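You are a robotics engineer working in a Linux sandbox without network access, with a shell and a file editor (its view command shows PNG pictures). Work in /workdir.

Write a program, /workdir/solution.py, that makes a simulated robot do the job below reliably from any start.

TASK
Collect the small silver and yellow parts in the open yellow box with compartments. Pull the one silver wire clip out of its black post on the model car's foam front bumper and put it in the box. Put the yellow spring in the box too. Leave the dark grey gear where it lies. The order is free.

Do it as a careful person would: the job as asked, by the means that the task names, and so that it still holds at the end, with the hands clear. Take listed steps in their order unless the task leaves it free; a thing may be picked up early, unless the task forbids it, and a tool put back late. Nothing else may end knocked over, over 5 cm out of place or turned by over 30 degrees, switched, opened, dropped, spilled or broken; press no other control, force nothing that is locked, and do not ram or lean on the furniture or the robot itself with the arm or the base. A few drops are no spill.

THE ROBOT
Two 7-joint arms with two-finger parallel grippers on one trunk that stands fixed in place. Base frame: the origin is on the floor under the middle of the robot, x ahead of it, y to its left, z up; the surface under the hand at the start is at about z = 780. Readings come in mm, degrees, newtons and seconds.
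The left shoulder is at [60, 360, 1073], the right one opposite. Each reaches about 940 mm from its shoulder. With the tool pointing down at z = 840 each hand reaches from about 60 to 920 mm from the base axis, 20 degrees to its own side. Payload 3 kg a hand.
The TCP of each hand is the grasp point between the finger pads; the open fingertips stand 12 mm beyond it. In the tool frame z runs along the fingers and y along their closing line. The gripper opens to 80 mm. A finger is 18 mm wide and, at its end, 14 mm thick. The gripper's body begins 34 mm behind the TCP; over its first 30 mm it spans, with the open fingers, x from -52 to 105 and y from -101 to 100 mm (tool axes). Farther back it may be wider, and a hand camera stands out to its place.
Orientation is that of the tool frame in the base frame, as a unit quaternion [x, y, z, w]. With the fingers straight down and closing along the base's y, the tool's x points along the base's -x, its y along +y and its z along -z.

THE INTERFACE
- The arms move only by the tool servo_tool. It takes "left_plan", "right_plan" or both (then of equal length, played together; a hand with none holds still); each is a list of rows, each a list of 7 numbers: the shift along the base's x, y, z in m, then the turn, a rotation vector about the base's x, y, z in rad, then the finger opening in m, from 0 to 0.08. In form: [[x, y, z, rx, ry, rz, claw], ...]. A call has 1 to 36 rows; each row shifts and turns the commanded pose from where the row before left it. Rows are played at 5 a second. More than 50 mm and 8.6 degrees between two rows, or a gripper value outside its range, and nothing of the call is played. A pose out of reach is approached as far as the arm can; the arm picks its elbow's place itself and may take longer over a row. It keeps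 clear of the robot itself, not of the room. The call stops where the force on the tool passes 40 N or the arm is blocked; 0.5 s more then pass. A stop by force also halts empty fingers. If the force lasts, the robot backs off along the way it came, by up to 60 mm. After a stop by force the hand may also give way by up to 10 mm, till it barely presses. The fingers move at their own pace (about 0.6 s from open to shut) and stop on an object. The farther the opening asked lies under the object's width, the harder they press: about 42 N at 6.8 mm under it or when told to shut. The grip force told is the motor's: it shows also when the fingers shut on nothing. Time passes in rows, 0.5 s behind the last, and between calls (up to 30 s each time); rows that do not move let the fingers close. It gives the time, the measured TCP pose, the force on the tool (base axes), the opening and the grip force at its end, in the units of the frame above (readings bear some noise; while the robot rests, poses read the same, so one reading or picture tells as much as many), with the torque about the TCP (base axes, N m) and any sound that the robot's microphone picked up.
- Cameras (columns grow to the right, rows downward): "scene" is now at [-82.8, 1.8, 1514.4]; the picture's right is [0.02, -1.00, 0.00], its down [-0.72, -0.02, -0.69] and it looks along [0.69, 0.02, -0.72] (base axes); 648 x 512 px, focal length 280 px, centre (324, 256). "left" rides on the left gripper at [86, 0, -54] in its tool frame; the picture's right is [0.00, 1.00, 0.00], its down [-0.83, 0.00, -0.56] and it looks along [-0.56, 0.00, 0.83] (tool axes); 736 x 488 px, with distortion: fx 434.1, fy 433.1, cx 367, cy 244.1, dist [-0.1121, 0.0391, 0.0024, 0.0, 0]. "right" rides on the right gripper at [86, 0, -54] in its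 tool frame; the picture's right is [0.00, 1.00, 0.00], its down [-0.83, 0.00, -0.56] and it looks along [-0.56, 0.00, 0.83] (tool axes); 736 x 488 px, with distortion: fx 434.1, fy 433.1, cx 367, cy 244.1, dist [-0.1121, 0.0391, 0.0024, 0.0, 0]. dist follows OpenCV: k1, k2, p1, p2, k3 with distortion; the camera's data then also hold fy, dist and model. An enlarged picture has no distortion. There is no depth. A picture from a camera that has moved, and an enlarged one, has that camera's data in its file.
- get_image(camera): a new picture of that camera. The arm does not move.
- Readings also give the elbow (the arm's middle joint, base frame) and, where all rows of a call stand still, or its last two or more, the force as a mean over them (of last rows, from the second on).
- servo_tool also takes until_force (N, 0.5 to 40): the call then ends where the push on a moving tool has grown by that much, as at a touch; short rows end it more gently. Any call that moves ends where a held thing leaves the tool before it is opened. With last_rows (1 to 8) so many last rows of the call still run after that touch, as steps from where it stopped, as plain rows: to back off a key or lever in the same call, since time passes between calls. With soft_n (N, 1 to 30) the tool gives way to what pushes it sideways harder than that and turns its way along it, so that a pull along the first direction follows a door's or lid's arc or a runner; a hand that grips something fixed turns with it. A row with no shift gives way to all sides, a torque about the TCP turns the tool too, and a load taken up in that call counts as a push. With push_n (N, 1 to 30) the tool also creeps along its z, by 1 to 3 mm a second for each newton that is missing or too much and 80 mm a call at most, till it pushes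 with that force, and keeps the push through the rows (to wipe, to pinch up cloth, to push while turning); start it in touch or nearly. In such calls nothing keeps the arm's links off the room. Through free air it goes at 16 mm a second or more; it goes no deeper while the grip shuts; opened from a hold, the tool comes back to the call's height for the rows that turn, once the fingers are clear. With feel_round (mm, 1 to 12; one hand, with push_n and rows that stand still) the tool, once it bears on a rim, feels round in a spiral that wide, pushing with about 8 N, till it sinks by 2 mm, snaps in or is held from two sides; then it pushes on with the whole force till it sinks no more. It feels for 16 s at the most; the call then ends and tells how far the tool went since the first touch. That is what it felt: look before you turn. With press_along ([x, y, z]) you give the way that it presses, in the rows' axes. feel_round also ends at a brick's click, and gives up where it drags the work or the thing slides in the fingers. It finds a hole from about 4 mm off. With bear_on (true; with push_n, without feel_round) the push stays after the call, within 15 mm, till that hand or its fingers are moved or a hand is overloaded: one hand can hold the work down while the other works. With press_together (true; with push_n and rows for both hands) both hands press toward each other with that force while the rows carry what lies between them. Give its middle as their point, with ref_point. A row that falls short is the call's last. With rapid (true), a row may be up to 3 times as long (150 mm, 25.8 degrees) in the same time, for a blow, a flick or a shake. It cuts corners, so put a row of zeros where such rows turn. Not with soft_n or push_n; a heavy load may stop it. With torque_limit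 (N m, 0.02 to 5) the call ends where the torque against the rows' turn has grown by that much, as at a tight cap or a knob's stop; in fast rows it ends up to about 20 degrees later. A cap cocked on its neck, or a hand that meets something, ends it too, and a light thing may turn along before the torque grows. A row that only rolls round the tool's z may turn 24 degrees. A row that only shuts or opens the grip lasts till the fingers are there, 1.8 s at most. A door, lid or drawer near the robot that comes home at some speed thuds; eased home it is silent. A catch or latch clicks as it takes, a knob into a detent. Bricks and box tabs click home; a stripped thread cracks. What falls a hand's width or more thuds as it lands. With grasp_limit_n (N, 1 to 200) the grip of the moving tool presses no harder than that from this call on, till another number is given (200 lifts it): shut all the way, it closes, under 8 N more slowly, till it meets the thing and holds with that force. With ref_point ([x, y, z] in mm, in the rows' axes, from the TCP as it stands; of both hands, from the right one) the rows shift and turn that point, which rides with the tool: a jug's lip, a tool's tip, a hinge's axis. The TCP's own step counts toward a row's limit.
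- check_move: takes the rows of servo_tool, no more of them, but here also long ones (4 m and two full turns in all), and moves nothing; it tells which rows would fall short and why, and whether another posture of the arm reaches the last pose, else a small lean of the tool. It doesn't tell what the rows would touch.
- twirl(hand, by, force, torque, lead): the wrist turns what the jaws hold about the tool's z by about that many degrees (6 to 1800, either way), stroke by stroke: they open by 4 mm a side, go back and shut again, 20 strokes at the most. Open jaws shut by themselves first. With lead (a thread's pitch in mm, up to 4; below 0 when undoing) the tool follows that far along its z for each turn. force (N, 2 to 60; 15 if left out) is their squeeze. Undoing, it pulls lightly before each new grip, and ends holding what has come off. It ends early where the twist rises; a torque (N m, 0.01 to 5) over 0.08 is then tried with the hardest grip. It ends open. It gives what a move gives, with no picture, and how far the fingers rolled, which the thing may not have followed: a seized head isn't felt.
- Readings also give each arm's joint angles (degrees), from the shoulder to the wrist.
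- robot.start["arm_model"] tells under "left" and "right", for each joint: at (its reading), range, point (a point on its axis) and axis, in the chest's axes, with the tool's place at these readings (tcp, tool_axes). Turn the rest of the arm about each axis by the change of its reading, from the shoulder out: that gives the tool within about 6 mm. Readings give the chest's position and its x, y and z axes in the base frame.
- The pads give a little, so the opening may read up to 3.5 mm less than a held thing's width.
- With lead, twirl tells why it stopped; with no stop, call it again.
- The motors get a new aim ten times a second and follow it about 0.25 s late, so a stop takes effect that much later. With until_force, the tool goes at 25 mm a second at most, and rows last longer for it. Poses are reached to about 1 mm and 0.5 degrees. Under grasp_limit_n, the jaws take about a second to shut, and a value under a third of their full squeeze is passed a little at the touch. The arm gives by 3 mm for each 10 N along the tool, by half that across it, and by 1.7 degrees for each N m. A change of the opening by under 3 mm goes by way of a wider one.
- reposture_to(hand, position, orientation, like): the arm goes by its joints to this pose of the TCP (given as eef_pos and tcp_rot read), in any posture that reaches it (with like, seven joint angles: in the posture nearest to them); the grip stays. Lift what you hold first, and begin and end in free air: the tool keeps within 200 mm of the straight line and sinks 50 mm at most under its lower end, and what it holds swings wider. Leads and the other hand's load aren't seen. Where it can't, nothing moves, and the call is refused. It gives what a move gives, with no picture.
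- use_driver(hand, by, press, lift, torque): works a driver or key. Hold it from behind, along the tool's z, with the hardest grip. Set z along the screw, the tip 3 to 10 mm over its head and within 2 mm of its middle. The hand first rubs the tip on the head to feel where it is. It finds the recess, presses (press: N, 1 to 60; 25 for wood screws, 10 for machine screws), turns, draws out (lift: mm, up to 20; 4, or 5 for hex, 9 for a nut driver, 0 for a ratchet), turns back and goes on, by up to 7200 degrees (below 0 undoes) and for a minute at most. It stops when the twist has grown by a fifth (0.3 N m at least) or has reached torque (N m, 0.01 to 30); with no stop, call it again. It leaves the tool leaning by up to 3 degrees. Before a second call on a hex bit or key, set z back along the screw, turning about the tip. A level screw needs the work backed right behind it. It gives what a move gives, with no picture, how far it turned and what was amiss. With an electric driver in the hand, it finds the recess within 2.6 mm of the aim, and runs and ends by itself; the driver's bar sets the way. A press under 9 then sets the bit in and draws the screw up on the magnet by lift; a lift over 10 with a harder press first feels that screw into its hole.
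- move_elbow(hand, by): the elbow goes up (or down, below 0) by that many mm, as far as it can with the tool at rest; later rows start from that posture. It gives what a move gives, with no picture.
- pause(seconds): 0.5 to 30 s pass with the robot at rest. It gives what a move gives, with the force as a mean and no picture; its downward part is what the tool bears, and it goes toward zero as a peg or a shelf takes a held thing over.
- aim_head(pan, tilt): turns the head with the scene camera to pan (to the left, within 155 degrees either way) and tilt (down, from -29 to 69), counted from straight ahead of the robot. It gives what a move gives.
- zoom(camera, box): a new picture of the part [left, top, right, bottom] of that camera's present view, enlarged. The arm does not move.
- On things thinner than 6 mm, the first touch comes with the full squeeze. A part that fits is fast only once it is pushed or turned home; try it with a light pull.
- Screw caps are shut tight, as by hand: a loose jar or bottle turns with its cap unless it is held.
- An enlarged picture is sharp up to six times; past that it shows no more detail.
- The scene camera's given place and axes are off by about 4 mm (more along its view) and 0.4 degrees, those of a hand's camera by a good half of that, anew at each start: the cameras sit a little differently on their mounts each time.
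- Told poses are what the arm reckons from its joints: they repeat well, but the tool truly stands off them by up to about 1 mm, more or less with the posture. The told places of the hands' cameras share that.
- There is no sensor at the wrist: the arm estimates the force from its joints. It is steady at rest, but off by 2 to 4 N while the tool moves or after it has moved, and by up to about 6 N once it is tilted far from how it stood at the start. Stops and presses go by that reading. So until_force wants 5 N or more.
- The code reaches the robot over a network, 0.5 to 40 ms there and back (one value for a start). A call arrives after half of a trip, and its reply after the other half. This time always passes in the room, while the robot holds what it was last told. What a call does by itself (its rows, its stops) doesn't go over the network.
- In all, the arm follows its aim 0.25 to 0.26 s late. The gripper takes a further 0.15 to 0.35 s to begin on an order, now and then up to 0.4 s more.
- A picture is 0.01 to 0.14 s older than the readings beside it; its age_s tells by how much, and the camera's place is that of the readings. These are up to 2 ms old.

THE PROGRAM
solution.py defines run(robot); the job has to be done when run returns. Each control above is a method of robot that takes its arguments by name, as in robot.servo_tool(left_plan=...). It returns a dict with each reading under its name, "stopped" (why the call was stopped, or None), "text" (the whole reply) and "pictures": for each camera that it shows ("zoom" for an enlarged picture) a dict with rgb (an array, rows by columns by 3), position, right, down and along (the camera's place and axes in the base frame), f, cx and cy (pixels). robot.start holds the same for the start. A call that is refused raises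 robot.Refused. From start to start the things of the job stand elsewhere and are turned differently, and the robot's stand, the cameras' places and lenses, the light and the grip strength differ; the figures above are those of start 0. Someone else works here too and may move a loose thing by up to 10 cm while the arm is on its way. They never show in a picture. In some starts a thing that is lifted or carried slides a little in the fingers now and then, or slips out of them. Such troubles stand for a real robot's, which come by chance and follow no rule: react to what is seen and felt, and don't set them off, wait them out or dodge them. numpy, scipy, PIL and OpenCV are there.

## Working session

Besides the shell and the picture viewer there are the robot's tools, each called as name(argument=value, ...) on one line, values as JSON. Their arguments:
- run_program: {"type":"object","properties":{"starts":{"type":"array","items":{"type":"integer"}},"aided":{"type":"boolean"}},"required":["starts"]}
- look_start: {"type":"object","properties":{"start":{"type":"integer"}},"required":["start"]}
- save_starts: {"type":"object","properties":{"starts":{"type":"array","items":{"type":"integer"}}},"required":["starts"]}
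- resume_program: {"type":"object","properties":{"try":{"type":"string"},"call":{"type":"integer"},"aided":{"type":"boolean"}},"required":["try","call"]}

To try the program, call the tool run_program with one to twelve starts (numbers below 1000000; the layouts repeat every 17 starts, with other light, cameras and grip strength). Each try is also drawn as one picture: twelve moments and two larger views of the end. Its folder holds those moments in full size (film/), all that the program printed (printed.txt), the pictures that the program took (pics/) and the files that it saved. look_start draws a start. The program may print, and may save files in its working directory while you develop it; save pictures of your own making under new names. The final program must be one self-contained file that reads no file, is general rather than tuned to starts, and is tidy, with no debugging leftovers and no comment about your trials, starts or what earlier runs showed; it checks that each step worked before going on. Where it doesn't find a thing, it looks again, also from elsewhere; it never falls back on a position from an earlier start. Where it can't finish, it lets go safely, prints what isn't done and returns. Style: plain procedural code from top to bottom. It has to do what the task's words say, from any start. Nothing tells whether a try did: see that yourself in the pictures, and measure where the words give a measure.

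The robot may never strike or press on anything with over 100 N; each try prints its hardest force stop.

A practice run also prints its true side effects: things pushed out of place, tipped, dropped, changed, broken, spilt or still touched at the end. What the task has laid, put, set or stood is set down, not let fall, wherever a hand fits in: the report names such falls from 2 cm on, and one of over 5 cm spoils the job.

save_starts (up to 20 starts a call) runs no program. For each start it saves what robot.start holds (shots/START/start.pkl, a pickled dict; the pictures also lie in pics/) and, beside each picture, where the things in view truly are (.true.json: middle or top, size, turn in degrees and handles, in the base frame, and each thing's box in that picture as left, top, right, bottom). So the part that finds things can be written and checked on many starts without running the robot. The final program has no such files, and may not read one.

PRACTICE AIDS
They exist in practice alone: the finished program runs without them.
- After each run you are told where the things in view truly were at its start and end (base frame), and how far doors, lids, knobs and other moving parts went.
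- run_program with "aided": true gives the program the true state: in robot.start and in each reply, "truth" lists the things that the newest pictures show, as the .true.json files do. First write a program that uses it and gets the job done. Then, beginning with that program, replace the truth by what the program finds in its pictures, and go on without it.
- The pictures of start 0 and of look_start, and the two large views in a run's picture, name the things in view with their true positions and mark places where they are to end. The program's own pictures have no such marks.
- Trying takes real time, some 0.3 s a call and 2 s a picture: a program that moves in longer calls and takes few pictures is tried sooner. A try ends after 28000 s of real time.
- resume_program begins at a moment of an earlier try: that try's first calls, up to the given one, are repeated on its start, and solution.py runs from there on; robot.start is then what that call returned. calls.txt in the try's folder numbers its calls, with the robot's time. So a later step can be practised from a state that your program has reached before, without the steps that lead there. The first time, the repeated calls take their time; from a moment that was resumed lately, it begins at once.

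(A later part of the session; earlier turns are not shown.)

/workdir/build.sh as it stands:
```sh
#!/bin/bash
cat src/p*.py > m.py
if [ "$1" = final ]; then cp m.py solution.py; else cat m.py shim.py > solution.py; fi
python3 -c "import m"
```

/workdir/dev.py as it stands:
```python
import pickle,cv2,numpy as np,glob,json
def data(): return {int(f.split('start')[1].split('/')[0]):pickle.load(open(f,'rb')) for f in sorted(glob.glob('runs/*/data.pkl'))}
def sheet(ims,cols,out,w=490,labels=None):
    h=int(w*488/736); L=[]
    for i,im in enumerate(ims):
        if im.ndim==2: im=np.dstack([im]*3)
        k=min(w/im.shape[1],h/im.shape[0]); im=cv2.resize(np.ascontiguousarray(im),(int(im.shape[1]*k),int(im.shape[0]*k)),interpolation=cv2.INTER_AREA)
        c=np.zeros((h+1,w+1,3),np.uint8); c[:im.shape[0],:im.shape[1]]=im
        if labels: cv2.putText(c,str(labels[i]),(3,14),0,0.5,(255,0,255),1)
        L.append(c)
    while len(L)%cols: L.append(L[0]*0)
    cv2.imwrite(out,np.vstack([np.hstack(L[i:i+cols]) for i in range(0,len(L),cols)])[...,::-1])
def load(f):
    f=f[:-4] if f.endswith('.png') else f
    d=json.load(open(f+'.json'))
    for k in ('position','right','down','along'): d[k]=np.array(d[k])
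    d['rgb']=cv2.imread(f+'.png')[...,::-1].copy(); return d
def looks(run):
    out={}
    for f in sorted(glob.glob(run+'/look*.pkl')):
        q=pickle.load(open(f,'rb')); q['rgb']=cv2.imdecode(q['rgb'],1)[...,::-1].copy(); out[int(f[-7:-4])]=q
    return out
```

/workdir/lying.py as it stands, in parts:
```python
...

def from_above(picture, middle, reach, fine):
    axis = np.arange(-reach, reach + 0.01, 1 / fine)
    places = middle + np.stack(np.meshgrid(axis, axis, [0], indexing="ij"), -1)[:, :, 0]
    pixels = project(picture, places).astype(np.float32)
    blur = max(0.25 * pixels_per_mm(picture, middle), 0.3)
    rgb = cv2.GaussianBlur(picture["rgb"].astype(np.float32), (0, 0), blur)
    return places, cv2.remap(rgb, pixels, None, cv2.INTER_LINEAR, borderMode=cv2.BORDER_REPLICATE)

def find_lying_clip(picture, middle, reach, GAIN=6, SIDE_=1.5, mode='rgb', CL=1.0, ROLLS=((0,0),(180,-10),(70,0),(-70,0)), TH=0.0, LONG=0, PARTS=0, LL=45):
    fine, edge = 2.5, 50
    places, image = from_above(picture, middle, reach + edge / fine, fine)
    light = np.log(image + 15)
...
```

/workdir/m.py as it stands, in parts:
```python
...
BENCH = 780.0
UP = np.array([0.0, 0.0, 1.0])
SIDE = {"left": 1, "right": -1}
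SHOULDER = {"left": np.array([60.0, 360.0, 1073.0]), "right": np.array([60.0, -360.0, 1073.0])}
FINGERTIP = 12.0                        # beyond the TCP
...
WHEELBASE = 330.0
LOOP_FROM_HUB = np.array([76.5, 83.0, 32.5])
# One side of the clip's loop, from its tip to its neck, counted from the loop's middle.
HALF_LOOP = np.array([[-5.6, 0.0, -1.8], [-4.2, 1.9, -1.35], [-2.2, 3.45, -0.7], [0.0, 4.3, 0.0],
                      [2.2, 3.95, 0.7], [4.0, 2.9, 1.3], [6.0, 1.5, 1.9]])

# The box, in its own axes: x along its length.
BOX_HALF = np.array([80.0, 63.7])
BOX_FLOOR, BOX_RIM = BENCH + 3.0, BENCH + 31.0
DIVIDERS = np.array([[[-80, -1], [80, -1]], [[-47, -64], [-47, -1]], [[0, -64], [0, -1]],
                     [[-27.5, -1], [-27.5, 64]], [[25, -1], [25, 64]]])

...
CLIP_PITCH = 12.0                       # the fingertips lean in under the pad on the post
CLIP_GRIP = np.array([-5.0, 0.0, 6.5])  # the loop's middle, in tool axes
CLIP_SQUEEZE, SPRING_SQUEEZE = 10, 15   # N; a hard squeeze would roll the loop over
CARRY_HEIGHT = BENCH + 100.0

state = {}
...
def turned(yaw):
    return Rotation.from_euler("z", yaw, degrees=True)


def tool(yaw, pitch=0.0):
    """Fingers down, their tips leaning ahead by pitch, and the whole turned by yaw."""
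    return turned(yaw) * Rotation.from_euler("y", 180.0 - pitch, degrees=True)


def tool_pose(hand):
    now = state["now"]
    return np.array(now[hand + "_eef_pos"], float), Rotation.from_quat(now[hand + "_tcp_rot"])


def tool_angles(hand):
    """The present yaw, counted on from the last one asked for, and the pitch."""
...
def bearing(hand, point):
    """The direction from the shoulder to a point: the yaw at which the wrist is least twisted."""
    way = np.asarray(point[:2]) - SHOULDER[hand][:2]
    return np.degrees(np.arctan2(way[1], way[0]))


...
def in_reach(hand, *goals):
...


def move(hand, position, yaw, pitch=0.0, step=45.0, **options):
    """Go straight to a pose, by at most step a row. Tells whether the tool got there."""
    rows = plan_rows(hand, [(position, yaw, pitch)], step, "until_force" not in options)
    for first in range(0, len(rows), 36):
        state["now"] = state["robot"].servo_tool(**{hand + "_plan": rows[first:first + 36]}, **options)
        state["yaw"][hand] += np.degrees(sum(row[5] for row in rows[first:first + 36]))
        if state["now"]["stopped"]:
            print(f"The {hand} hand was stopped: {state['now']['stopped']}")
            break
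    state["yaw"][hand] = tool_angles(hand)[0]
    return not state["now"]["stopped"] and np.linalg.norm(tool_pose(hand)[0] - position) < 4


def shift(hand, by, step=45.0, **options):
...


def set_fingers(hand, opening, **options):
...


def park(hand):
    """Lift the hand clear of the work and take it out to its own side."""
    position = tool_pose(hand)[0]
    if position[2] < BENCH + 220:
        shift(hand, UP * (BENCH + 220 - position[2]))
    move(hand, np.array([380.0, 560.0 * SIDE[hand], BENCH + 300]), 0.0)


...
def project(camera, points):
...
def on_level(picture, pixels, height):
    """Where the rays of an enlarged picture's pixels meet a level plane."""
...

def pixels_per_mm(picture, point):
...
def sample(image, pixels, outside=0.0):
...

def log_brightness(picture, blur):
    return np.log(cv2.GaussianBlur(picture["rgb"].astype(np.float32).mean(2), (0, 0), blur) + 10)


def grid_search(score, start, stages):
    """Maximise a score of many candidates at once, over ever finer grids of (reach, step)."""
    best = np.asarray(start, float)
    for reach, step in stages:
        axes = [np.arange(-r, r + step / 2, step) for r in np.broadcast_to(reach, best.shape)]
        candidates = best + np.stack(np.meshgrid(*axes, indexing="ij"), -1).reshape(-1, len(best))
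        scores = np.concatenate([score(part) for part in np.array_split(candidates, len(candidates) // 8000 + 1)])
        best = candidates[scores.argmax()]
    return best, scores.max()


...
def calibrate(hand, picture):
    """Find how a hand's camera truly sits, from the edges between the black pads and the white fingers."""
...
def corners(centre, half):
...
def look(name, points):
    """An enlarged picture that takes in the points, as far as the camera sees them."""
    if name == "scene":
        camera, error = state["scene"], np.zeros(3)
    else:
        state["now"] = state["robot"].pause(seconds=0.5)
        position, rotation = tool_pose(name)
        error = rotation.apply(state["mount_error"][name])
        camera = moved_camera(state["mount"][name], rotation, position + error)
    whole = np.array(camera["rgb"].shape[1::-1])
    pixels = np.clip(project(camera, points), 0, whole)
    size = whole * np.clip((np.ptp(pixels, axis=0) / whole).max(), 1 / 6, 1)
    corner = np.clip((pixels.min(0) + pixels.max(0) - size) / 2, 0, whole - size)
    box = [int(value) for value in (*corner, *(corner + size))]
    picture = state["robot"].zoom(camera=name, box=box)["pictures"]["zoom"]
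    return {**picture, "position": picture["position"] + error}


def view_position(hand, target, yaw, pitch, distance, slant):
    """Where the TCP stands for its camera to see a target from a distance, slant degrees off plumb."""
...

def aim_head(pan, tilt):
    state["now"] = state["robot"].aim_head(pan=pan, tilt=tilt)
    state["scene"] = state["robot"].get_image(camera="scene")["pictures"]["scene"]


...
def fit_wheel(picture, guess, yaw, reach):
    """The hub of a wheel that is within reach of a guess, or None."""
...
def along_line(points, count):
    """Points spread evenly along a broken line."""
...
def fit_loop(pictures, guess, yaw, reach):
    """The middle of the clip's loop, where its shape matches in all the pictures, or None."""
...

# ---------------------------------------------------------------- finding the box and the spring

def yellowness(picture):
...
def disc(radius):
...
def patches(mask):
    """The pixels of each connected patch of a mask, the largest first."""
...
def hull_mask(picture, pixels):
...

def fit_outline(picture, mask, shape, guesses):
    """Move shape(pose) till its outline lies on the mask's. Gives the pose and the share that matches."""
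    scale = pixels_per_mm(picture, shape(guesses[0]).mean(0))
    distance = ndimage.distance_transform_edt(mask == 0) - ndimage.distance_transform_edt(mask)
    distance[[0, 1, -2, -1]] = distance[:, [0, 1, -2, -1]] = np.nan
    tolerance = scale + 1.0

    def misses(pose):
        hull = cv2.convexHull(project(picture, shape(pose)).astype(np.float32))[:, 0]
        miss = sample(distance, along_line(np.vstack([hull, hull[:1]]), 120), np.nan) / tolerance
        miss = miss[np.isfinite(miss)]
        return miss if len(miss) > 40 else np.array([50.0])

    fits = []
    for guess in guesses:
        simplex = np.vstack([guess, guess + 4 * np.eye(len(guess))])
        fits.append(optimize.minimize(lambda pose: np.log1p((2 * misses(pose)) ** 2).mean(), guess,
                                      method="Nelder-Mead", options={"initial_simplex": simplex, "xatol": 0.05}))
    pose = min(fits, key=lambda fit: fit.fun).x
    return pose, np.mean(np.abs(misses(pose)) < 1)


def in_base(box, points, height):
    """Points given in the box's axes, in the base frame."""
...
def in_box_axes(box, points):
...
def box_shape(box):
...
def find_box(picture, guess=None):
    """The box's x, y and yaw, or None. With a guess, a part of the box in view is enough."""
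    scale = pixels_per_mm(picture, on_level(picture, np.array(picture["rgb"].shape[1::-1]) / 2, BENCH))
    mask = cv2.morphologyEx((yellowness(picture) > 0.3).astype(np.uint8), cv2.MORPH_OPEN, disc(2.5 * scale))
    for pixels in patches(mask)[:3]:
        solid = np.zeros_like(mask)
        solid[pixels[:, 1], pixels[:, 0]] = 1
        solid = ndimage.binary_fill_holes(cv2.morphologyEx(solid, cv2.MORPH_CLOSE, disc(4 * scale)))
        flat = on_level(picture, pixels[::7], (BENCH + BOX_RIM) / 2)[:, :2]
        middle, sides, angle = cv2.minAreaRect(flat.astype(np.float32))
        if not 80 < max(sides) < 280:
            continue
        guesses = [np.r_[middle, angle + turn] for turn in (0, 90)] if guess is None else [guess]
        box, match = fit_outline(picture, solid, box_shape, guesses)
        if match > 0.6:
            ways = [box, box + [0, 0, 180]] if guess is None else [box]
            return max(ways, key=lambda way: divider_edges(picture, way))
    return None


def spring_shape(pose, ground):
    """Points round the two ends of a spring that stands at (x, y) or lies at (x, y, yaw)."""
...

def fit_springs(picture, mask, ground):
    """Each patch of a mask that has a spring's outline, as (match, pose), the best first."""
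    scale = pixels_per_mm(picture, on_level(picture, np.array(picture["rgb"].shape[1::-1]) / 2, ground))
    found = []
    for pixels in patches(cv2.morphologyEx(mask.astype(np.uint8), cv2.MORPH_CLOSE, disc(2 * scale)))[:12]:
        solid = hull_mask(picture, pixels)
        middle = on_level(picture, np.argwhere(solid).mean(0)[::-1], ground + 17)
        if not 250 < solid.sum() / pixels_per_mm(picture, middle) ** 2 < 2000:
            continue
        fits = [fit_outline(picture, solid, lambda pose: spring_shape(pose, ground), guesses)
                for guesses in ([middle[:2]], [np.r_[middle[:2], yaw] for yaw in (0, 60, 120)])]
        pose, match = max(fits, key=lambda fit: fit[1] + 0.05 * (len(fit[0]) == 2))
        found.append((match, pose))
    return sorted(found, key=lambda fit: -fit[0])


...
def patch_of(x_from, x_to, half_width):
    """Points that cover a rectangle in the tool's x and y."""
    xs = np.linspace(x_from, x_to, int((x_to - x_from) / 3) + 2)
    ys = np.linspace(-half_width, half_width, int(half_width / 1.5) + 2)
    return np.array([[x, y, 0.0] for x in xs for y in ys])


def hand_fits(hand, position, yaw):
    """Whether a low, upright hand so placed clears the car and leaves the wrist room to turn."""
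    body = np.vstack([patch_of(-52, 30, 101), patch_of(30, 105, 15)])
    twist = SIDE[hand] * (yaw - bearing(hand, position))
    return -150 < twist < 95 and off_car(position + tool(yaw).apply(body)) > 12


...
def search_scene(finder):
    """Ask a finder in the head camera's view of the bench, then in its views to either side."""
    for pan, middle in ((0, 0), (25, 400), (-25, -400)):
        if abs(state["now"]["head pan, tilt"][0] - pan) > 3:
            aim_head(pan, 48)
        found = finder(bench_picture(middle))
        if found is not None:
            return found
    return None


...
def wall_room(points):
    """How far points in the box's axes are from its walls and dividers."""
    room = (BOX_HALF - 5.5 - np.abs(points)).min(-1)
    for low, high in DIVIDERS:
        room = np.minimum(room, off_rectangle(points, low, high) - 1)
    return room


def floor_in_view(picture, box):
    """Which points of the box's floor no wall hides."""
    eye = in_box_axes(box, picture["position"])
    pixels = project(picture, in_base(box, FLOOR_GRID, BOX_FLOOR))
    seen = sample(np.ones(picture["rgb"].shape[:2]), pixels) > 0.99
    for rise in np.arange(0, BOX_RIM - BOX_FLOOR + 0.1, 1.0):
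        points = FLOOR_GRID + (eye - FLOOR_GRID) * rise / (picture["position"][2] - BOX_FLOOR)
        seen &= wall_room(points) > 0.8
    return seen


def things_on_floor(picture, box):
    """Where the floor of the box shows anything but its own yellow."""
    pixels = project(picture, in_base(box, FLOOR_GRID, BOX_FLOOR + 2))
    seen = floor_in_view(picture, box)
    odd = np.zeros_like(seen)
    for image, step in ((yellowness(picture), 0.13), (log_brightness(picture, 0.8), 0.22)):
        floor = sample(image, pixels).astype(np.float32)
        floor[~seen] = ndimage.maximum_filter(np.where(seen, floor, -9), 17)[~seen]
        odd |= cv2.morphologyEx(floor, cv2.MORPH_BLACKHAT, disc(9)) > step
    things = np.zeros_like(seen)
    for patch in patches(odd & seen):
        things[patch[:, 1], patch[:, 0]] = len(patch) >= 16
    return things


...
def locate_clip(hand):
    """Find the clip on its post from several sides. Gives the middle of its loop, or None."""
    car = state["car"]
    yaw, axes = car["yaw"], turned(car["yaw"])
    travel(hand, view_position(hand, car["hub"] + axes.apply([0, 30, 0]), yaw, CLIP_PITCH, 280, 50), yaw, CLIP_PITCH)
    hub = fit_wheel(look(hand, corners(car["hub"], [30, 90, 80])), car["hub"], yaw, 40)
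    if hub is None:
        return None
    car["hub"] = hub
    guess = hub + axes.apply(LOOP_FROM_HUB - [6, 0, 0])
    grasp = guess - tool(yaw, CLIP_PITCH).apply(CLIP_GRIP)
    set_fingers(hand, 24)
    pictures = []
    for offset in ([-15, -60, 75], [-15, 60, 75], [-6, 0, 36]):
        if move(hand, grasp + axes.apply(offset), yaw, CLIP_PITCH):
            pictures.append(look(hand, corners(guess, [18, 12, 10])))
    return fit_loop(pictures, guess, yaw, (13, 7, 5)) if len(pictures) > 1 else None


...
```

```bash
cd /workdir && cp -r src src_v1 && python3 - <<'E'
import re
def sub(f,a,b,n=1):
    s=open(f).read(); assert s.count(a)>=1,(f,a); open(f,'w').write(s.replace(a,b) if n==0 else s.replace(a,b,n))
h='src/p1_head.py'
sub(h,'''LOOP_FROM_HUB = np.array([76.5, 83.0, 32.5])
''','''CAR_PARTS = np.array([[[-5, -62], [50, 62]], [[-5, -392], [50, -268]], [[35, -420], [305, 150]]])
LOOP_FROM_HUB = np.array([76.5, 83.0, 32.5])
''')
sub(h,'''[6.0, 1.5, 1.9]])
''','''[6.0, 1.5, 1.9]])
# The whole clip, from the end of its wavy leg round the loop to the end of its straight leg.
CLIP_WIRE = np.array([[13.6, -3.8, -0.7], [9.8, -2.3, -0.1], [4.0, -4.0, 0.7], [-2.5, -1.2, 1.6], [-9.0, -4.1, 0.0],
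                      [-12.3, -2.6, -0.9], [-14.4, -0.2, -1.4], [-12.3, 2.3, -0.9], [-8.7, 4.2, 0.0],
                      [-2.2, 1.6, 1.6], [-1.2, 0.7, 1.4], [15.5, 0.2, -1.4]])
CLIP_RESTS = ((0, 0), (180, 10), (50, 0), (-50, 0))     # the rolls and tilts in which it can lie
''')
sub(h,'BENCH + 3.0, BENCH + 31.0','BENCH + 3.5, BENCH + 31.0')
sub(h,'''CLIP_SQUEEZE, SPRING_SQUEEZE = 10, 15   # N; a hard squeeze would roll the loop over
CARRY_HEIGHT = BENCH + 100.0
''','''CARRY_HEIGHT = BENCH + 95.0

# For each part: its length and width, where along it the pads go, how far over the ground the fingertips
# take it when it lies, the squeeze in N, and the openings that show that it is held.
CLIP = {"name": "clip", "size": (31, 9), "grip_at": -3, "tips": 0, "squeeze": 10, "held": (0.5, 13)}
SPRING = {"name": "spring", "size": (45, 22), "grip_at": 0, "tips": 6, "squeeze": 15, "held": (15, 27)}
''')
m='src/p2_motion.py'
sub(m,'''        if state["now"]["stopped"]:
            print(f"The {hand} hand was stopped: {state['now']['stopped']}")
            break
''','''        if state["now"]["stopped"]:
            break
''')
s=open(m).read(); s=s[:s.index('def park(hand)')]+'''def rise(hand, height, step=45.0):
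    below = height - tool_pose(hand)[0][2]
    return below < 3 or shift(hand, below * UP, step)


def gap(hand):
    return state["now"][hand + "_width"]


def push(hand):
    return np.array(state["now"][hand + "_wrist_force"], float)


def holds(hand, part):
    return state["opening"][hand] == 0 and part["held"][0] < gap(hand) < part["held"][1]


def park(hand):
    """Lift the hand clear of the work and take it out to its own side."""
    if hand is not None and rise(hand, BENCH + 220):
        move(hand, np.array([380.0, 560.0 * SIDE[hand], BENCH + 300]), 0.0)
    state["working"] = None


def take_hand(*places):
    """The hand to work at these places with: the one at work if it reaches them easily, else the nearer."""
    far = {hand: max(np.linalg.norm(SHOULDER[hand][:2] - place[:2]) for place in places) for hand in SIDE}
    hand = state["working"] if far.get(state["working"], np.inf) < 730 else min(far, key=far.get)
    return work_with(hand)


def work_with(hand):
    if state["working"] != hand:
        park(state["working"])
    state["working"] = hand
    return hand
'''
open(m,'w').write(s)
c='src/p3_camera.py'
sub(c,'''def grid_search(''','''def from_above(picture, middle, reach, fine):
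    """A level square round a point, at fine cells a mm: where each cell lies, and its colour."""
    axis = np.arange(-reach, reach + 0.01, 1 / fine)
    places = middle + np.stack(np.meshgrid(axis, axis, [0], indexing="ij"), -1)[:, :, 0]
    blur = max(0.6 * pixels_per_mm(picture, middle) / fine, 0.3)
    rgb = cv2.GaussianBlur(picture["rgb"].astype(np.float32), (0, 0), blur)
    pixels = project(picture, places).astype(np.float32)
    return places, cv2.remap(rgb, pixels, None, cv2.INTER_LINEAR, borderMode=cv2.BORDER_REPLICATE)


def grid_search(''')
sub(c,'''def log_brightness(''','''def scale_at_middle(picture, height):
    return pixels_per_mm(picture, on_level(picture, np.array(picture["rgb"].shape[1::-1]) / 2, height))


def log_brightness(''')
s=open(c).read(); s=s[:s.index('def aim_head(')]+'''def aim_head(pan):
    state["now"] = state["robot"].aim_head(pan=pan, tilt=48)
    state["scene"] = state["robot"].get_image(camera="scene")["pictures"]["scene"]
    state["pan"] = pan
'''
open(c,'w').write(s)
f='src/p4_find.py'
sub(f,'''def fit_outline(picture, mask, shape, guesses):''','''def fit_outline(picture, mask, shape, guesses, hidden=None):''')
sub(f,'''    tolerance = scale + 1.0
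''','''    if hidden is not None:
        distance[hidden] = np.nan
    tolerance = scale + 1.0
''')
sub(f,'''        miss = sample(distance, along_line(np.vstack([hull, hull[:1]]), 120), np.nan) / tolerance
        miss = miss[np.isfinite(miss)]
        return miss if len(miss) > 40 else np.array([50.0])
''','''        miss = sample(distance, along_line(np.vstack([hull, hull[:1]]), 120), np.nan)
        miss = miss[np.isfinite(miss)]
        if len(miss) < 45:
            return np.array([50.0])
        blurred_out = np.clip(np.median(miss), -2, 0)
        return (miss - blurred_out) / tolerance
''')
sub(f,'''    scale = pixels_per_mm(picture, on_level(picture, np.array(picture["rgb"].shape[1::-1]) / 2, BENCH))
''','''    scale = scale_at_middle(picture, BENCH)
''')
sub(f,'''        if match > 0.6:
''','''        if match > (0.6 if guess is None else 0.45):
''')
sub(f,'''# ---------------------------------------------------------------- finding the box and the spring
''','''def short_wires(image, fine):
    """For each of eight directions, where a thin bright line runs that is no part of a long straight one."""
    light = np.log(image + 15).mean(2)
    lines = []
    for angle in np.radians(np.arange(0, 180, 22.5)):
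        across = 1.5 * fine * np.array([np.cos(angle), -np.sin(angle)])
        sides = [cv2.warpAffine(light, np.c_[np.eye(2), side * across], light.shape[::-1]) for side in (-1, 1)]
        lines.append(np.tanh(10 * np.maximum(light - np.maximum(*sides), 0)))
    strong = (np.max(lines, 0) > 0.4).astype(np.uint8)
    straight = cv2.HoughLinesP(strong, 1, np.pi / 360, int(29 * fine), minLineLength=36 * fine, maxLineGap=3)
    kept = np.ones_like(strong)
    for ends in [] if straight is None else straight.reshape(-1, 2, 2).tolist():
        cv2.line(kept, *map(tuple, ends), 0, 5)
    return np.array([cv2.dilate(line * kept, disc(1)) for line in lines])


def find_lying_clip(picture, middle, reach, allowed):
    """The x, y and yaw of the clip, if it lies within reach of a point and where allowed(places) is true."""
    fine, border = 2.5, 50
    places, image = from_above(picture, middle, reach + border / fine, fine)
    lines = short_wires(image, fine)
    places = places[border:-border, border:-border]
    clutter = cv2.blur(lines.mean(0), (90, 90))[border:-border, border:-border] + ~allowed(places)
    lean = (middle - picture["position"])[:2] / (picture["position"][2] - middle[2])
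    size, best, found = len(places), 0.5, None
    for roll, tilt in CLIP_RESTS:
        for yaw in range(0, 360, 6):
            wire = Rotation.from_euler("xyz", [roll, tilt, yaw], degrees=True).apply(along_line(CLIP_WIRE, 48))
            wire = wire[:, :2] + (wire[:, 2:] - wire[:, 2].min() + 0.6) * lean
            ways = np.round(np.arctan2(*np.gradient(wire, axis=0).T[::-1]) / (np.pi / 8)).astype(int) % 8
            cells = np.clip(np.round(wire * fine).astype(int) + border, 0, 2 * border)
            score = sum(lines[way, i:i + size, j:j + size] for way, (i, j) in zip(ways, cells)) / len(wire) - clutter
            if score.max() > best:
                best, found = score.max(), np.r_[places.reshape(-1, 3)[score.argmax(), :2], yaw]
    return found


def clip_on_bench(picture, middle, reach):
    return find_lying_clip(picture, middle, reach, lambda places: off_box(places) > 0)


def clip_in_box(picture):
    middle = np.r_[state["box"][:2], BOX_FLOOR]
    return find_lying_clip(picture, middle, 95, lambda places: off_box(places) == 0) is not None


# ---------------------------------------------------------------- finding the box and the spring
''')
s=open(f).read(); s=s[:s.index('def fit_springs(')]+'''def fit_springs(picture, mask, ground, hidden=None):
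    """Each patch of a mask that has a spring's size, as (how its outline matches, pose), the best first."""
    closed = cv2.morphologyEx(mask.astype(np.uint8), cv2.MORPH_CLOSE, disc(2.5 * scale_at_middle(picture, ground)))
    found = []
    for pixels in patches(closed)[:12]:
        solid = hull_mask(picture, pixels)
        middle = on_level(picture, np.argwhere(solid).mean(0)[::-1], ground + 17)
        if not 250 < solid.sum() / pixels_per_mm(picture, middle) ** 2 < 2000:
            continue
        fits = [fit_outline(picture, solid, lambda pose: spring_shape(pose, ground), guesses, hidden)
                for guesses in ([middle[:2]], [np.r_[middle[:2], yaw] for yaw in (0, 60, 120)])]
        pose, match = max(fits, key=lambda fit: fit[1] + 0.05 * (len(fit[0]) == 2))
        found.append((match, pose))
    return sorted(found, key=lambda fit: -fit[0])


def springs_outside_box(picture):
    scale = scale_at_middle(picture, BENCH)
    box = hull_mask(picture, project(picture, box_shape(state["box"])))
    mask = yellowness(picture) > np.interp(scale, (0.6, 2.0), (0.08, 0.22))
    mask &= cv2.dilate(box, disc(3 * scale + 1)) == 0
    return fit_springs(picture, mask, BENCH, cv2.dilate(box, disc(4 * scale + 3)) > 0)


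def spring_on_bench(picture, middle, reach):
    """The pose of the spring, if it stands or lies outside the box within reach of a point."""
    for match, pose in springs_outside_box(picture):
        if match > 0.72 and np.abs(pose[:2] - middle[:2]).max() < reach:
            return pose
    return None


def spring_in_box(picture):
    """Whether the box holds a patch of the spring's size that is redder than its own yellow."""
    rgb = np.log(cv2.GaussianBlur(picture["rgb"].astype(np.float32), (0, 0), 1.0) + 10)
    inside = (hull_mask(picture, project(picture, box_shape(state["box"]))) > 0) & (yellowness(picture) > 0.3)
    redness = rgb[..., 0] - rgb[..., 1]
    mask = (inside & (redness > np.median(redness[inside]) + 0.085)).astype(np.uint8)
    mask = cv2.morphologyEx(mask, cv2.MORPH_OPEN, np.ones((2, 2)))
    return any(match > 0.4 and off_box(pose) == 0 for match, pose in fit_springs(picture, mask, BOX_FLOOR))


def dark_things(picture, middle):
    """Points of small dark things, such as the gear, on the bench round a point."""
    places, image = from_above(picture, np.r_[middle[:2], BENCH + 8], 90, 1.0)
    light = image.mean(2)
    dark = (light < 0.6 * cv2.morphologyEx(light, cv2.MORPH_CLOSE, disc(22))).astype(np.uint8)
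    dark = cv2.morphologyEx(cv2.morphologyEx(dark, cv2.MORPH_CLOSE, disc(2)), cv2.MORPH_OPEN, disc(7))
    return places[::3, ::3][dark[::3, ::3] > 0][:, :2]
'''
open(f,'w').write(s)
E
cat > src/p5_task.py <<'E'


# ---------------------------------------------------------------- keeping clear

def off_rectangle(points, low, high):
    return np.linalg.norm(np.maximum(np.maximum(low - points, points - high), 0), axis=-1)


def off_box(points):
    if state["box"] is None:
        return np.full(np.shape(points)[:-1], np.inf)
    return off_rectangle(in_box_axes(state["box"], points), -BOX_HALF, BOX_HALF)


def off_car(points):
    car = state["car"]
    if car is None:
        return 640.0 - points[:, 0]
    local = turned(-car["yaw"]).apply(points - car["hub"])[:, :2]
    return np.min([off_rectangle(local, low, high) for low, high in CAR_PARTS], 0)


def off_points(points, others):
    return np.linalg.norm(points[:, None, :2] - others, axis=-1).min(1, initial=np.inf)


def patch_of(x_from, x_to, half_width):
    """Points that cover a rectangle in the tool's x and y."""
    xs = np.linspace(x_from, x_to, int((x_to - x_from) / 3) + 2)
    ys = np.linspace(-half_width, half_width, int(half_width / 1.5) + 2)
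    return np.array([[x, y, 0.0] for x in xs for y in ys])


def hand_clears_car(position, yaw):
    body = np.vstack([patch_of(-52, 52, 101), patch_of(52, 105, 25)])
    return off_car(position + tool(yaw).apply(body)).min() > 8


def hand_fits(hand, position, yaw):
    """Whether a low, upright hand so placed clears the car and leaves the wrist room to turn."""
    return -150 < SIDE[hand] * (yaw - bearing(hand, position)) < 95 and hand_clears_car(position, yaw)


def travel(hand, position, yaw, pitch=0.0, step=45.0):
    """Up, across and down to a pose: low over the open bench, high where the car is in the way."""
    way = np.linspace([*tool_pose(hand)[0], tool_angles(hand)[0]], [*position, yaw], 16)
    low = all(hand_clears_car(at[:3] + [12, 0, 0], at[3]) for at in way)
    lowest = CARRY_HEIGHT if low else BENCH + 210
    if not rise(hand, lowest, step):
        return False
    if position[2] < lowest - 3 and not move(hand, np.r_[position[:2], lowest], yaw, pitch, step):
        return False
    return move(hand, position, yaw, pitch, step)


def roomiest_way(position, length, others):
    """The level shift of a given length that leads farthest from the box, the car and other things."""
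    ways = turned(np.arange(0, 360, 22.5)[:, None]).apply([length, 0, 0])

    def room(way):
        points = position + np.outer([0.2, 0.5, 1], way)
        near_edge = points[:, 0] - 320
        return np.min([off_box(points), off_car(points) - 70, off_points(points, others), near_edge], 0).sum()

    return max(ways, key=room)


# ---------------------------------------------------------------- looking about

def search_scene(finder):
    """Ask a finder in the head camera's view of the bench, then in its views to either side."""
    park(state["working"])
    for pan, middle in ((0, 0), (25, 400), (-25, -400)):
        if state["pan"] != pan:
            aim_head(pan)
        found = finder(look("scene", corners([530, middle, BENCH + 40], [290, 480, 40])))
        if found is not None:
            return found
    return None


def look_down(hand, target, half):
    """A picture of a place from as nearly above it as the arm can get."""
    yaw = bearing(hand, target)
    for pitch, slant in ((-28, 2), (-15, 8), (0, 22), (10, 40)):
        position = view_position(hand, target, yaw, pitch, 300, slant)
        position[2] = max(position[2], BENCH + 210)
        if in_reach(hand, (position, yaw, pitch)):
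            break
    travel(hand, position, yaw, pitch)
    return look(hand, corners(target + 15 * UP, [half, half, 15]))


def look_into_box(aside=0.0):
    """Find the box anew and look down into it, from above it or from aside. Gives the picture, or None."""
    for attempt in range(4):
        box = state["box"] if attempt == 0 and state["box"] is not None else search_scene(find_box)
        if box is None:
            continue
        hand = state["holder"] or take_hand(box)
        target = in_base(box, [aside, aside], BOX_FLOOR)
        picture = look_down(work_with(hand), target, 105 + abs(aside))
        seen = find_box(picture)
        if seen is not None and np.linalg.norm(seen[:2] - box[:2]) < 25:
            state["box"], state["filled"] = seen, things_on_floor(picture, seen)
            return picture
    return None


def seen_in_box(shows):
    for aside in (0.0, 25.0):
        picture = look_into_box(aside)
        if picture is not None and shows(picture):
            return True
    return False


def search_bench(finder, near):
    """Look over the bench with a hand's camera, place by place outward from a point. Gives a pose, or None."""
    farthest = 620.0 if state["car"] is None else state["car"]["hub"][0] - 20
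    xs = np.unique(np.clip(near[0] + np.arange(-320, 321, 160), 330, farthest))
    places = [np.array([x, y, BENCH]) for x in xs for y in near[1] + np.arange(-480, 481, 160) if abs(y) < 600]
    for place in sorted(places, key=lambda place: np.linalg.norm(place[:2] - near[:2]))[:18]:
        pose = finder(look_down(take_hand(place), place, 110), place, 100)
        if pose is not None:
            return pose
    return None


# ---------------------------------------------------------------- setting a part down in the box

FLOOR_GRID = np.stack(np.meshgrid(np.arange(-80, 80.1, 0.5), np.arange(-64, 64.1, 0.5), indexing="ij"), -1)


def wall_room(points):
    """How far points in the box's axes are from its walls and dividers."""
    room = (BOX_HALF - 5.5 - np.abs(points)).min(-1)
    for low, high in DIVIDERS:
        room = np.minimum(room, off_rectangle(points, low, high) - 1)
    return room


def floor_in_view(picture, box):
    """Which points of the box's floor no wall hides."""
    eye = in_box_axes(box, picture["position"])
    pixels = project(picture, in_base(box, FLOOR_GRID, BOX_FLOOR))
    seen = sample(np.ones(picture["rgb"].shape[:2]), pixels) > 0.99
    for height in np.arange(0, BOX_RIM - BOX_FLOOR + 0.6, 2.0):
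        points = FLOOR_GRID + (eye - FLOOR_GRID) * height / (picture["position"][2] - BOX_FLOOR)
        seen &= wall_room(points) > 0.8
    return seen


def things_on_floor(picture, box):
    """Where the floor of the box shows anything but its own yellow."""
    pixels = project(picture, in_base(box, FLOOR_GRID, BOX_FLOOR + 2))
    seen = floor_in_view(picture, box)
    odd = np.zeros_like(seen)
    for image, step in ((yellowness(picture), 0.13), (log_brightness(picture, 0.8), 0.22)):
        floor = sample(image, pixels).astype(np.float32)
        floor[~seen] = ndimage.maximum_filter(np.where(seen, floor, -9), 17)[~seen]
        odd |= cv2.morphologyEx(floor, cv2.MORPH_BLACKHAT, disc(9)) > step
    things = np.zeros_like(seen)
    for patch in patches(odd & seen & (wall_room(FLOOR_GRID) > 3)):
        things[patch[:, 1], patch[:, 0]] = len(patch) >= 16
    return things


def plan_spot(hand, load):
    """The lowest release for which load and fingers have room in the box, as (position, yaw), or None."""
    box = state["box"]
    walls = wall_room(FLOOR_GRID)
    things = 0.5 * ndimage.distance_transform_edt(~state["filled"])
    spots = FLOOR_GRID[::3, ::3][walls[::3, ::3] > 8]
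    half = load["release"] / 2 + 14
    overhang = np.maximum(box[0] - 30 - in_base(box, spots, 0)[:, 0], 0)    # the box may jut out over the edge

    def room(field, points, turn):
        cells = (spots[:, None] + tool(turn).apply(points)[:, :2] - FLOOR_GRID[0, 0]) / 0.5
        return ndimage.map_coordinates(field, [cells[..., 0], cells[..., 1]], order=1, cval=-9).min(1)

    for fall, margin in ((0, 3), (7, 2.5), (13, 2), (25, 1)):
        tips = load["tips"] + fall
        depth = BOX_RIM - BOX_FLOOR - tips
        options = []
        for turn in (0, 90, 180, 270):
            clear, free = room(walls, load["outline"], turn), room(things, load["outline"], turn)
            if depth > -2:
                clear = np.minimum(clear, room(walls, patch_of(-10, 10, half + 0.75 * max(depth - 18, 0)), turn))
            if tips < 8:
                free = np.minimum(free, room(things, patch_of(-9, 9, half), turn))
            merit = np.minimum(clear, 8) + np.minimum(free, 8) / 2 - overhang / 10
            merit[(clear < margin) | ((free < margin) & (fall == 0))] = -np.inf
            position = in_base(box, spots[merit.argmax()], BOX_FLOOR + tips + FINGERTIP)
            easy = bearing(hand, position) - 30 * SIDE[hand]
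            yaw = easy + (box[2] + turn - easy + 180) % 360 - 180
            if np.isfinite(merit.max()) and hand_fits(hand, position, yaw):
                options.append((merit.max() - abs(yaw - easy) / 60, position, yaw))
        for _, position, yaw in sorted(options, key=lambda option: -option[0]):
            if in_reach(hand, (np.r_[position[:2], CARRY_HEIGHT], yaw, 0), (position, yaw, 0)):
                return position, yaw
    return None


def let_go(hand, load):
    set_fingers(hand, load["release"])
    rise(hand, CARRY_HEIGHT, 15)


def set_aside(hand, load):
    """Set what the hand holds down on a free part of the bench, within reach of both hands."""
    middle = np.array([440.0, 0.0, BENCH])
    others = dark_things(look_down(hand, middle, 160), middle)
    place = middle + roomiest_way(middle, 70 if off_box(middle) > 30 else 150, others)
    yaw = bearing(hand, place)
    if travel(hand, place + (load["tips"] + FINGERTIP + 35) * UP, yaw):
        move(hand, place + (load["tips"] + FINGERTIP) * UP, yaw, step=4, until_force=6)
    let_go(hand, load)


def lower_into_box(hand, part, load):
    """Carry the load to a free place in the box and open the fingers there. Tells whether it did."""
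    plan = plan_spot(hand, load)
    if plan is None or not travel(hand, np.r_[plan[0][:2], CARRY_HEIGHT], plan[1], step=35):
        return False
    (position, yaw), box = plan, state["box"]
    seen = find_box(look(hand, corners([*box[:2], BOX_RIM], [110, 110, 15])), box)
    if seen is None or np.abs(seen - box).max() > 5 or not holds(hand, part):
        return False
    position = in_base((box + seen) / 2, in_box_axes(box, position), position[2])
    if move(hand, position + 36 * UP, yaw, step=20):
        move(hand, position, yaw, step=4, until_force=6)
    if holds(hand, part) and tool_pose(hand)[0][2] < position[2] + 12:
        let_go(hand, load)
        return True
    rise(hand, CARRY_HEIGHT, 15)
    return False


def put_in_box(hand, part, load):
    """Leaves the hand empty: the part is in the box, has slipped out, or is set aside for another go."""
    state["holder"] = hand
    for attempt in range(4):
        state["last_held"] = tool_pose(hand)[0]
        if not holds(hand, part) or (attempt > 0 and look_into_box() is None) or lower_into_box(hand, part, load):
            break
    if holds(hand, part):
        set_aside(hand, load)
    state["holder"] = None


# ---------------------------------------------------------------- picking a part up from the bench

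def plan_grasp(hand, part, pose, others):
    """Room for the fingers round a part, as (position, yaw, opening, whether they close across it), or None."""
    length, width = part["size"]
    standing = len(pose) == 2
    tips = 31 if standing else part["tips"]
    middle = np.r_[pose[:2], BENCH + FINGERTIP + tips]
    easy = bearing(hand, middle)
    axis = easy if standing else pose[2]
    middle += turned(axis).apply([part["grip_at"], 0, 0])
    options = []
    for turn in range(0, 360, 15):
        yaw = easy + (axis + turn - easy + 180) % 360 - 180
        skew = 0 if standing else np.radians(turn)
        across = abs(np.sin(skew)) < 0.01
        span = length * abs(np.sin(skew)) + width * abs(np.cos(skew))
        for spare, aside in ((14, 0), (8, 0), (8, 4), (8, -4), (8, 7), (8, -7)):
            position = middle + turned(yaw).apply([aside, 0, 0])
            half = (span + spare) / 2 + 14
            at_rim = position + tool(yaw).apply(patch_of(-10, 10, half + 0.75 * max(13 - tips, 0)))
            at_tips = position + tool(yaw).apply(patch_of(-9, 9, half))
            if (off_box(at_rim).min() > 1.5 and (standing or off_points(at_tips, others).min() > 3)
                    and hand_fits(hand, position, yaw)):
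                cost = abs(yaw - easy) + 10 * abs(aside) - 5 * spare + (0 if across else 500 - 200 * abs(np.sin(skew)))
                options.append((cost, position, yaw, span + spare, across))
                break
    for _, position, yaw, opening, across in sorted(options, key=lambda option: option[0])[:8]:
        if in_reach(hand, (np.r_[position[:2], BENCH + 150], yaw, 0), (position, yaw, 0)):
            return position, yaw, opening, across
    return None


def come_over(hand, part, pose, finder):
    """Bring the open fingers over a part, looking again at each stage. Gives (pose, grasp, others), or None."""
    others = np.empty((0, 2))
    grasp = plan_grasp(hand, part, pose, others)
    for height in (150, 80, 80, 80):
        if grasp is None:
            return None
        position, yaw, opening, _ = grasp
        set_fingers(hand, opening + 6)
        if not travel(hand, np.r_[position[:2], BENCH + height], yaw):
            return None
        middle = np.r_[pose[:2], BENCH]
        picture = look(hand, corners(middle + 20 * UP, [height * 0.6, height * 0.6, 25]))
        if height > 100:
            others = dark_things(picture, middle)
        pose = finder(picture, middle, height * 0.4)
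        grasp = None if pose is None else plan_grasp(hand, part, pose, others)
        if height < 100 and grasp and np.linalg.norm((grasp[0] - position)[:2]) < 5 and abs(grasp[1] - yaw) < 20:
            return pose, grasp, others
    return None


def pick_up(part, pose, finder):
    """Lift a part from the bench, or slide it to where that can be done. Gives the hand and its load, or None."""
    hand = take_hand(pose, state["box"])
    found = come_over(hand, part, pose, finder)
    if found is None:
        return hand, None
    pose, (position, yaw, opening, across), others = found
    set_fingers(hand, opening)
    move(hand, np.r_[position[:2], BENCH + FINGERTIP + 50], yaw, step=15)
    move(hand, position - (3 * UP if part["tips"] == 0 else 0), yaw, step=4, until_force=5)
    short = tool_pose(hand)[0][2] - position[2]
    if short < 5:
        set_fingers(hand, 0, grasp_limit_n=part["squeeze"])
    if short < 5 and not holds(hand, part) and gap(hand) > part["held"][0] or not across and holds(hand, part):
        shift(hand, roomiest_way(position, 50, others) + 2 * UP, 6, until_force=6)
    if not (across and holds(hand, part)):
        set_fingers(hand, opening)
    rise(hand, CARRY_HEIGHT, 20)
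    length, width = part["size"]
    if len(pose) == 2:
        outline = patch_of(-width / 2, width / 2, width / 2)
    else:
        middle = tool(yaw).inv().apply(np.r_[pose[:2] - position[:2], 0])[0]
        outline = patch_of(middle - length / 2, middle + length / 2, width / 2)
    tips = max(position[2] - BENCH - FINGERTIP, 2)
    return hand, {"outline": outline, "tips": tips, "release": width + (12 if len(pose) == 2 else 6)}


# ---------------------------------------------------------------- the clip

def locate_clip(hand):
    """Find the clip on its post from several sides. Gives the middle of its loop, or None."""
    car = state["car"]
    yaw, axes = car["yaw"], turned(car["yaw"])
    view = view_position(hand, car["hub"] + axes.apply([0, 30, 0]), yaw, CLIP_PITCH, 280, 50)
    if not travel(hand, view, yaw, CLIP_PITCH):
        return None
    hub = fit_wheel(look(hand, corners(car["hub"], [30, 90, 80])), car["hub"], yaw, 40)
    if hub is None:
        return None
    car["hub"] = hub
    guess = hub + axes.apply(LOOP_FROM_HUB - [6, 0, 0])
    grasp = guess - tool(yaw, CLIP_PITCH).apply(CLIP_GRIP)
    set_fingers(hand, 24)
    pictures = []
    for offset in ([-15, -60, 75], [-15, 60, 75], [-6, 0, 36]):
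        if not move(hand, grasp + axes.apply(offset), yaw, CLIP_PITCH) and state["now"]["stopped"]:
            return None
        pictures.append(look(hand, corners(guess, [18, 12, 10])))
    return fit_loop(pictures, guess, yaw, (13, 7, 5))


def pull_clip(hand, loop):
    """Pinch the loop from both sides and draw the clip out along its leg. Tells whether it came out."""
    yaw = state["car"]["yaw"]
    axes, grip = turned(yaw), tool(yaw, CLIP_PITCH)
    grasp = loop - grip.apply(CLIP_GRIP)
    back = grip.apply([0, 0, -32])
    going = move(hand, grasp + back, yaw, CLIP_PITCH) and move(hand, grasp, yaw, CLIP_PITCH, 5, until_force=8)
    if going:
        set_fingers(hand, 0, grasp_limit_n=CLIP["squeeze"])
    at_rest = push(hand)
    for _ in range(4):
        going = going and 6.5 < gap(hand) < 11 and shift(hand, axes.apply([-8.5, 0, 0]), 3)
        going = going and np.linalg.norm(push(hand) - at_rest) < 6
    if going and holds(hand, CLIP):
        if shift(hand, axes.apply([-15, 12, 15]), 10):
            shift(hand, axes.apply([-130, 0, 0]), 30)
        return True
    set_fingers(hand, 20)
    shift(hand, 2 * back, 10)
    return False


def collect_clip():
    on_post, searches = True, 0
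    for attempt in range(9):
        load = None
        if on_post:
            if attempt > 0 or state["car"] is None:
                state["car"] = search_scene(find_car) or state["car"]
            if state["car"] is None:
                continue
            hand = work_with("left")
            loop = locate_clip(hand)
            if loop is not None and pull_clip(hand, loop):
                load = {"outline": patch_of(-31, 0, 6), "tips": 2, "release": 15}
            elif loop is not None or attempt == 0:
                continue
            on_post = False
        else:
            pose = search_bench(clip_on_bench, state["last_held"])
            if pose is not None:
                hand, load = pick_up(CLIP, pose, clip_on_bench)
            else:
                on_post, searches = True, searches + 1
        if load is not None:
            put_in_box(hand, CLIP, load)
        state["last_held"] = tool_pose(hand)[0]
        if seen_in_box(clip_in_box):
            return True
        if searches == 2:
            break
    return False


# ---------------------------------------------------------------- the spring

def spring_from_head(picture):
    box, state["box"] = state["box"], find_box(picture)
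    if state["box"] is None:
        state["box"] = box
    found = None
    for _, pose in springs_outside_box(picture)[:5]:
        if found is None:
            found = spring_on_bench(look("scene", corners([*pose[:2], BENCH + 20], 40)), pose, 25)
    if np.linalg.norm(state["box"][:2] - box[:2]) < 25:
        state["box"] = box
    return found


def collect_spring():
    near, searches = np.array([480.0, -100.0]), 0
    for _ in range(9):
        pose = search_scene(spring_from_head)
        if pose is None:
            pose = search_bench(spring_on_bench, near)
        if pose is not None:
            hand, load = pick_up(SPRING, pose, spring_on_bench)
            if load is not None:
                put_in_box(hand, SPRING, load)
            near = tool_pose(hand)[0]
        searches += pose is None
        if seen_in_box(spring_in_box):
            return True
        if searches == 2:
            break
    return False


# ---------------------------------------------------------------- the job

def get_ready(robot):
    state.update(robot=robot, now=robot.start, mount={}, mount_error={}, yaw={}, opening={},
                 car=None, box=None, pan=None, working=None, holder=None)
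    for hand in SIDE:
        state["yaw"][hand], state["opening"][hand] = 0.0, 80.0
        calibrated = calibrate(hand, robot.start["pictures"][hand])
        park(hand)
        if not calibrated:
            calibrate(hand, robot.get_image(camera=hand)["pictures"][hand])


def run(robot):
    get_ready(robot)
    state["car"] = search_scene(find_car)
    if look_into_box() is None:
        print("no box")
    print("clip", collect_clip())
    print("spring", collect_spring())
    park(state["working"])
E
./build.sh && cat > t8.py <<'E'
import dev,glob,m
from m import *
np.set_printoptions(precision=1,suppress=True)
for r in sorted(glob.glob('runs/00[89]_*')):
    L=dev.looks(r); s=r[5:]
    for k,p in L.items():
        T=p['T']; b=np.r_[T['parts tray'][0][:2],T['parts tray'][1]]
        if p['name']!='scene' and p['position'][2]>1040 and p['along'][2]<-0.85 and np.linalg.norm(on_level(p,[368,244],783)[:2]-b[:2])<40:
            state['box']=find_box(p); c=T['body clip'][0]; sp=T['shock spring'][0]
            s+=f" |{k} e{np.linalg.norm(state['box'][:2]-b[:2]):.1f} c{int(clip_in_box(p))}{int(c[2]<800)} s{int(spring_in_box(p))}{int(sp[2]==806)}"
    print(s)
E
python3 t8.py
```

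```text
008_start0 |10 e0.5 c00 s00 |45 e0.6 c11 s00 |68 e0.3 c11 s00 |80 e0.2 c11 s11
008_start2 |10 e1.1 c00 s00 |45 e1.4 c11 s00 |73 e0.5 c11 s11
008_start3 |10 e1.5 c00 s00 |45 e1.2 c11 s00 |72 e1.5 c11 s11
009_start1 |10 e1.1 c00 s00 |39 e1.5 c11 s00 |61 e0.5 c11 s00
009_start10 |10 e0.7 c00 s00 |45 e0.8 c11 s00 |72 e1.4 c11 s11
009_start4 |10 e1.3 c00 s00 |39 e1.3 c11 s00 |66 e0.9 c11 s01
009_start5 |10 e0.2 c00 s00 |45 e0.3 c11 s00 |72 e1.6 c11 s11
009_start6 |10 e1.0 c00 s00 |45 e0.9 c11 s00 |72 e1.8 c11 s01
009_start7 |10 e0.5 c00 s00 |45 e0.8 c11 s00 |72 e0.3 c11 s11
009_start8 |10 e0.9 c00 s00 |45 e1.0 c11 s00 |72 e1.7 c11 s11
009_start9 |10 e2.4 c00 s00 |45 e2.4 c11 s00 |72 e2.6 c11 s01
```

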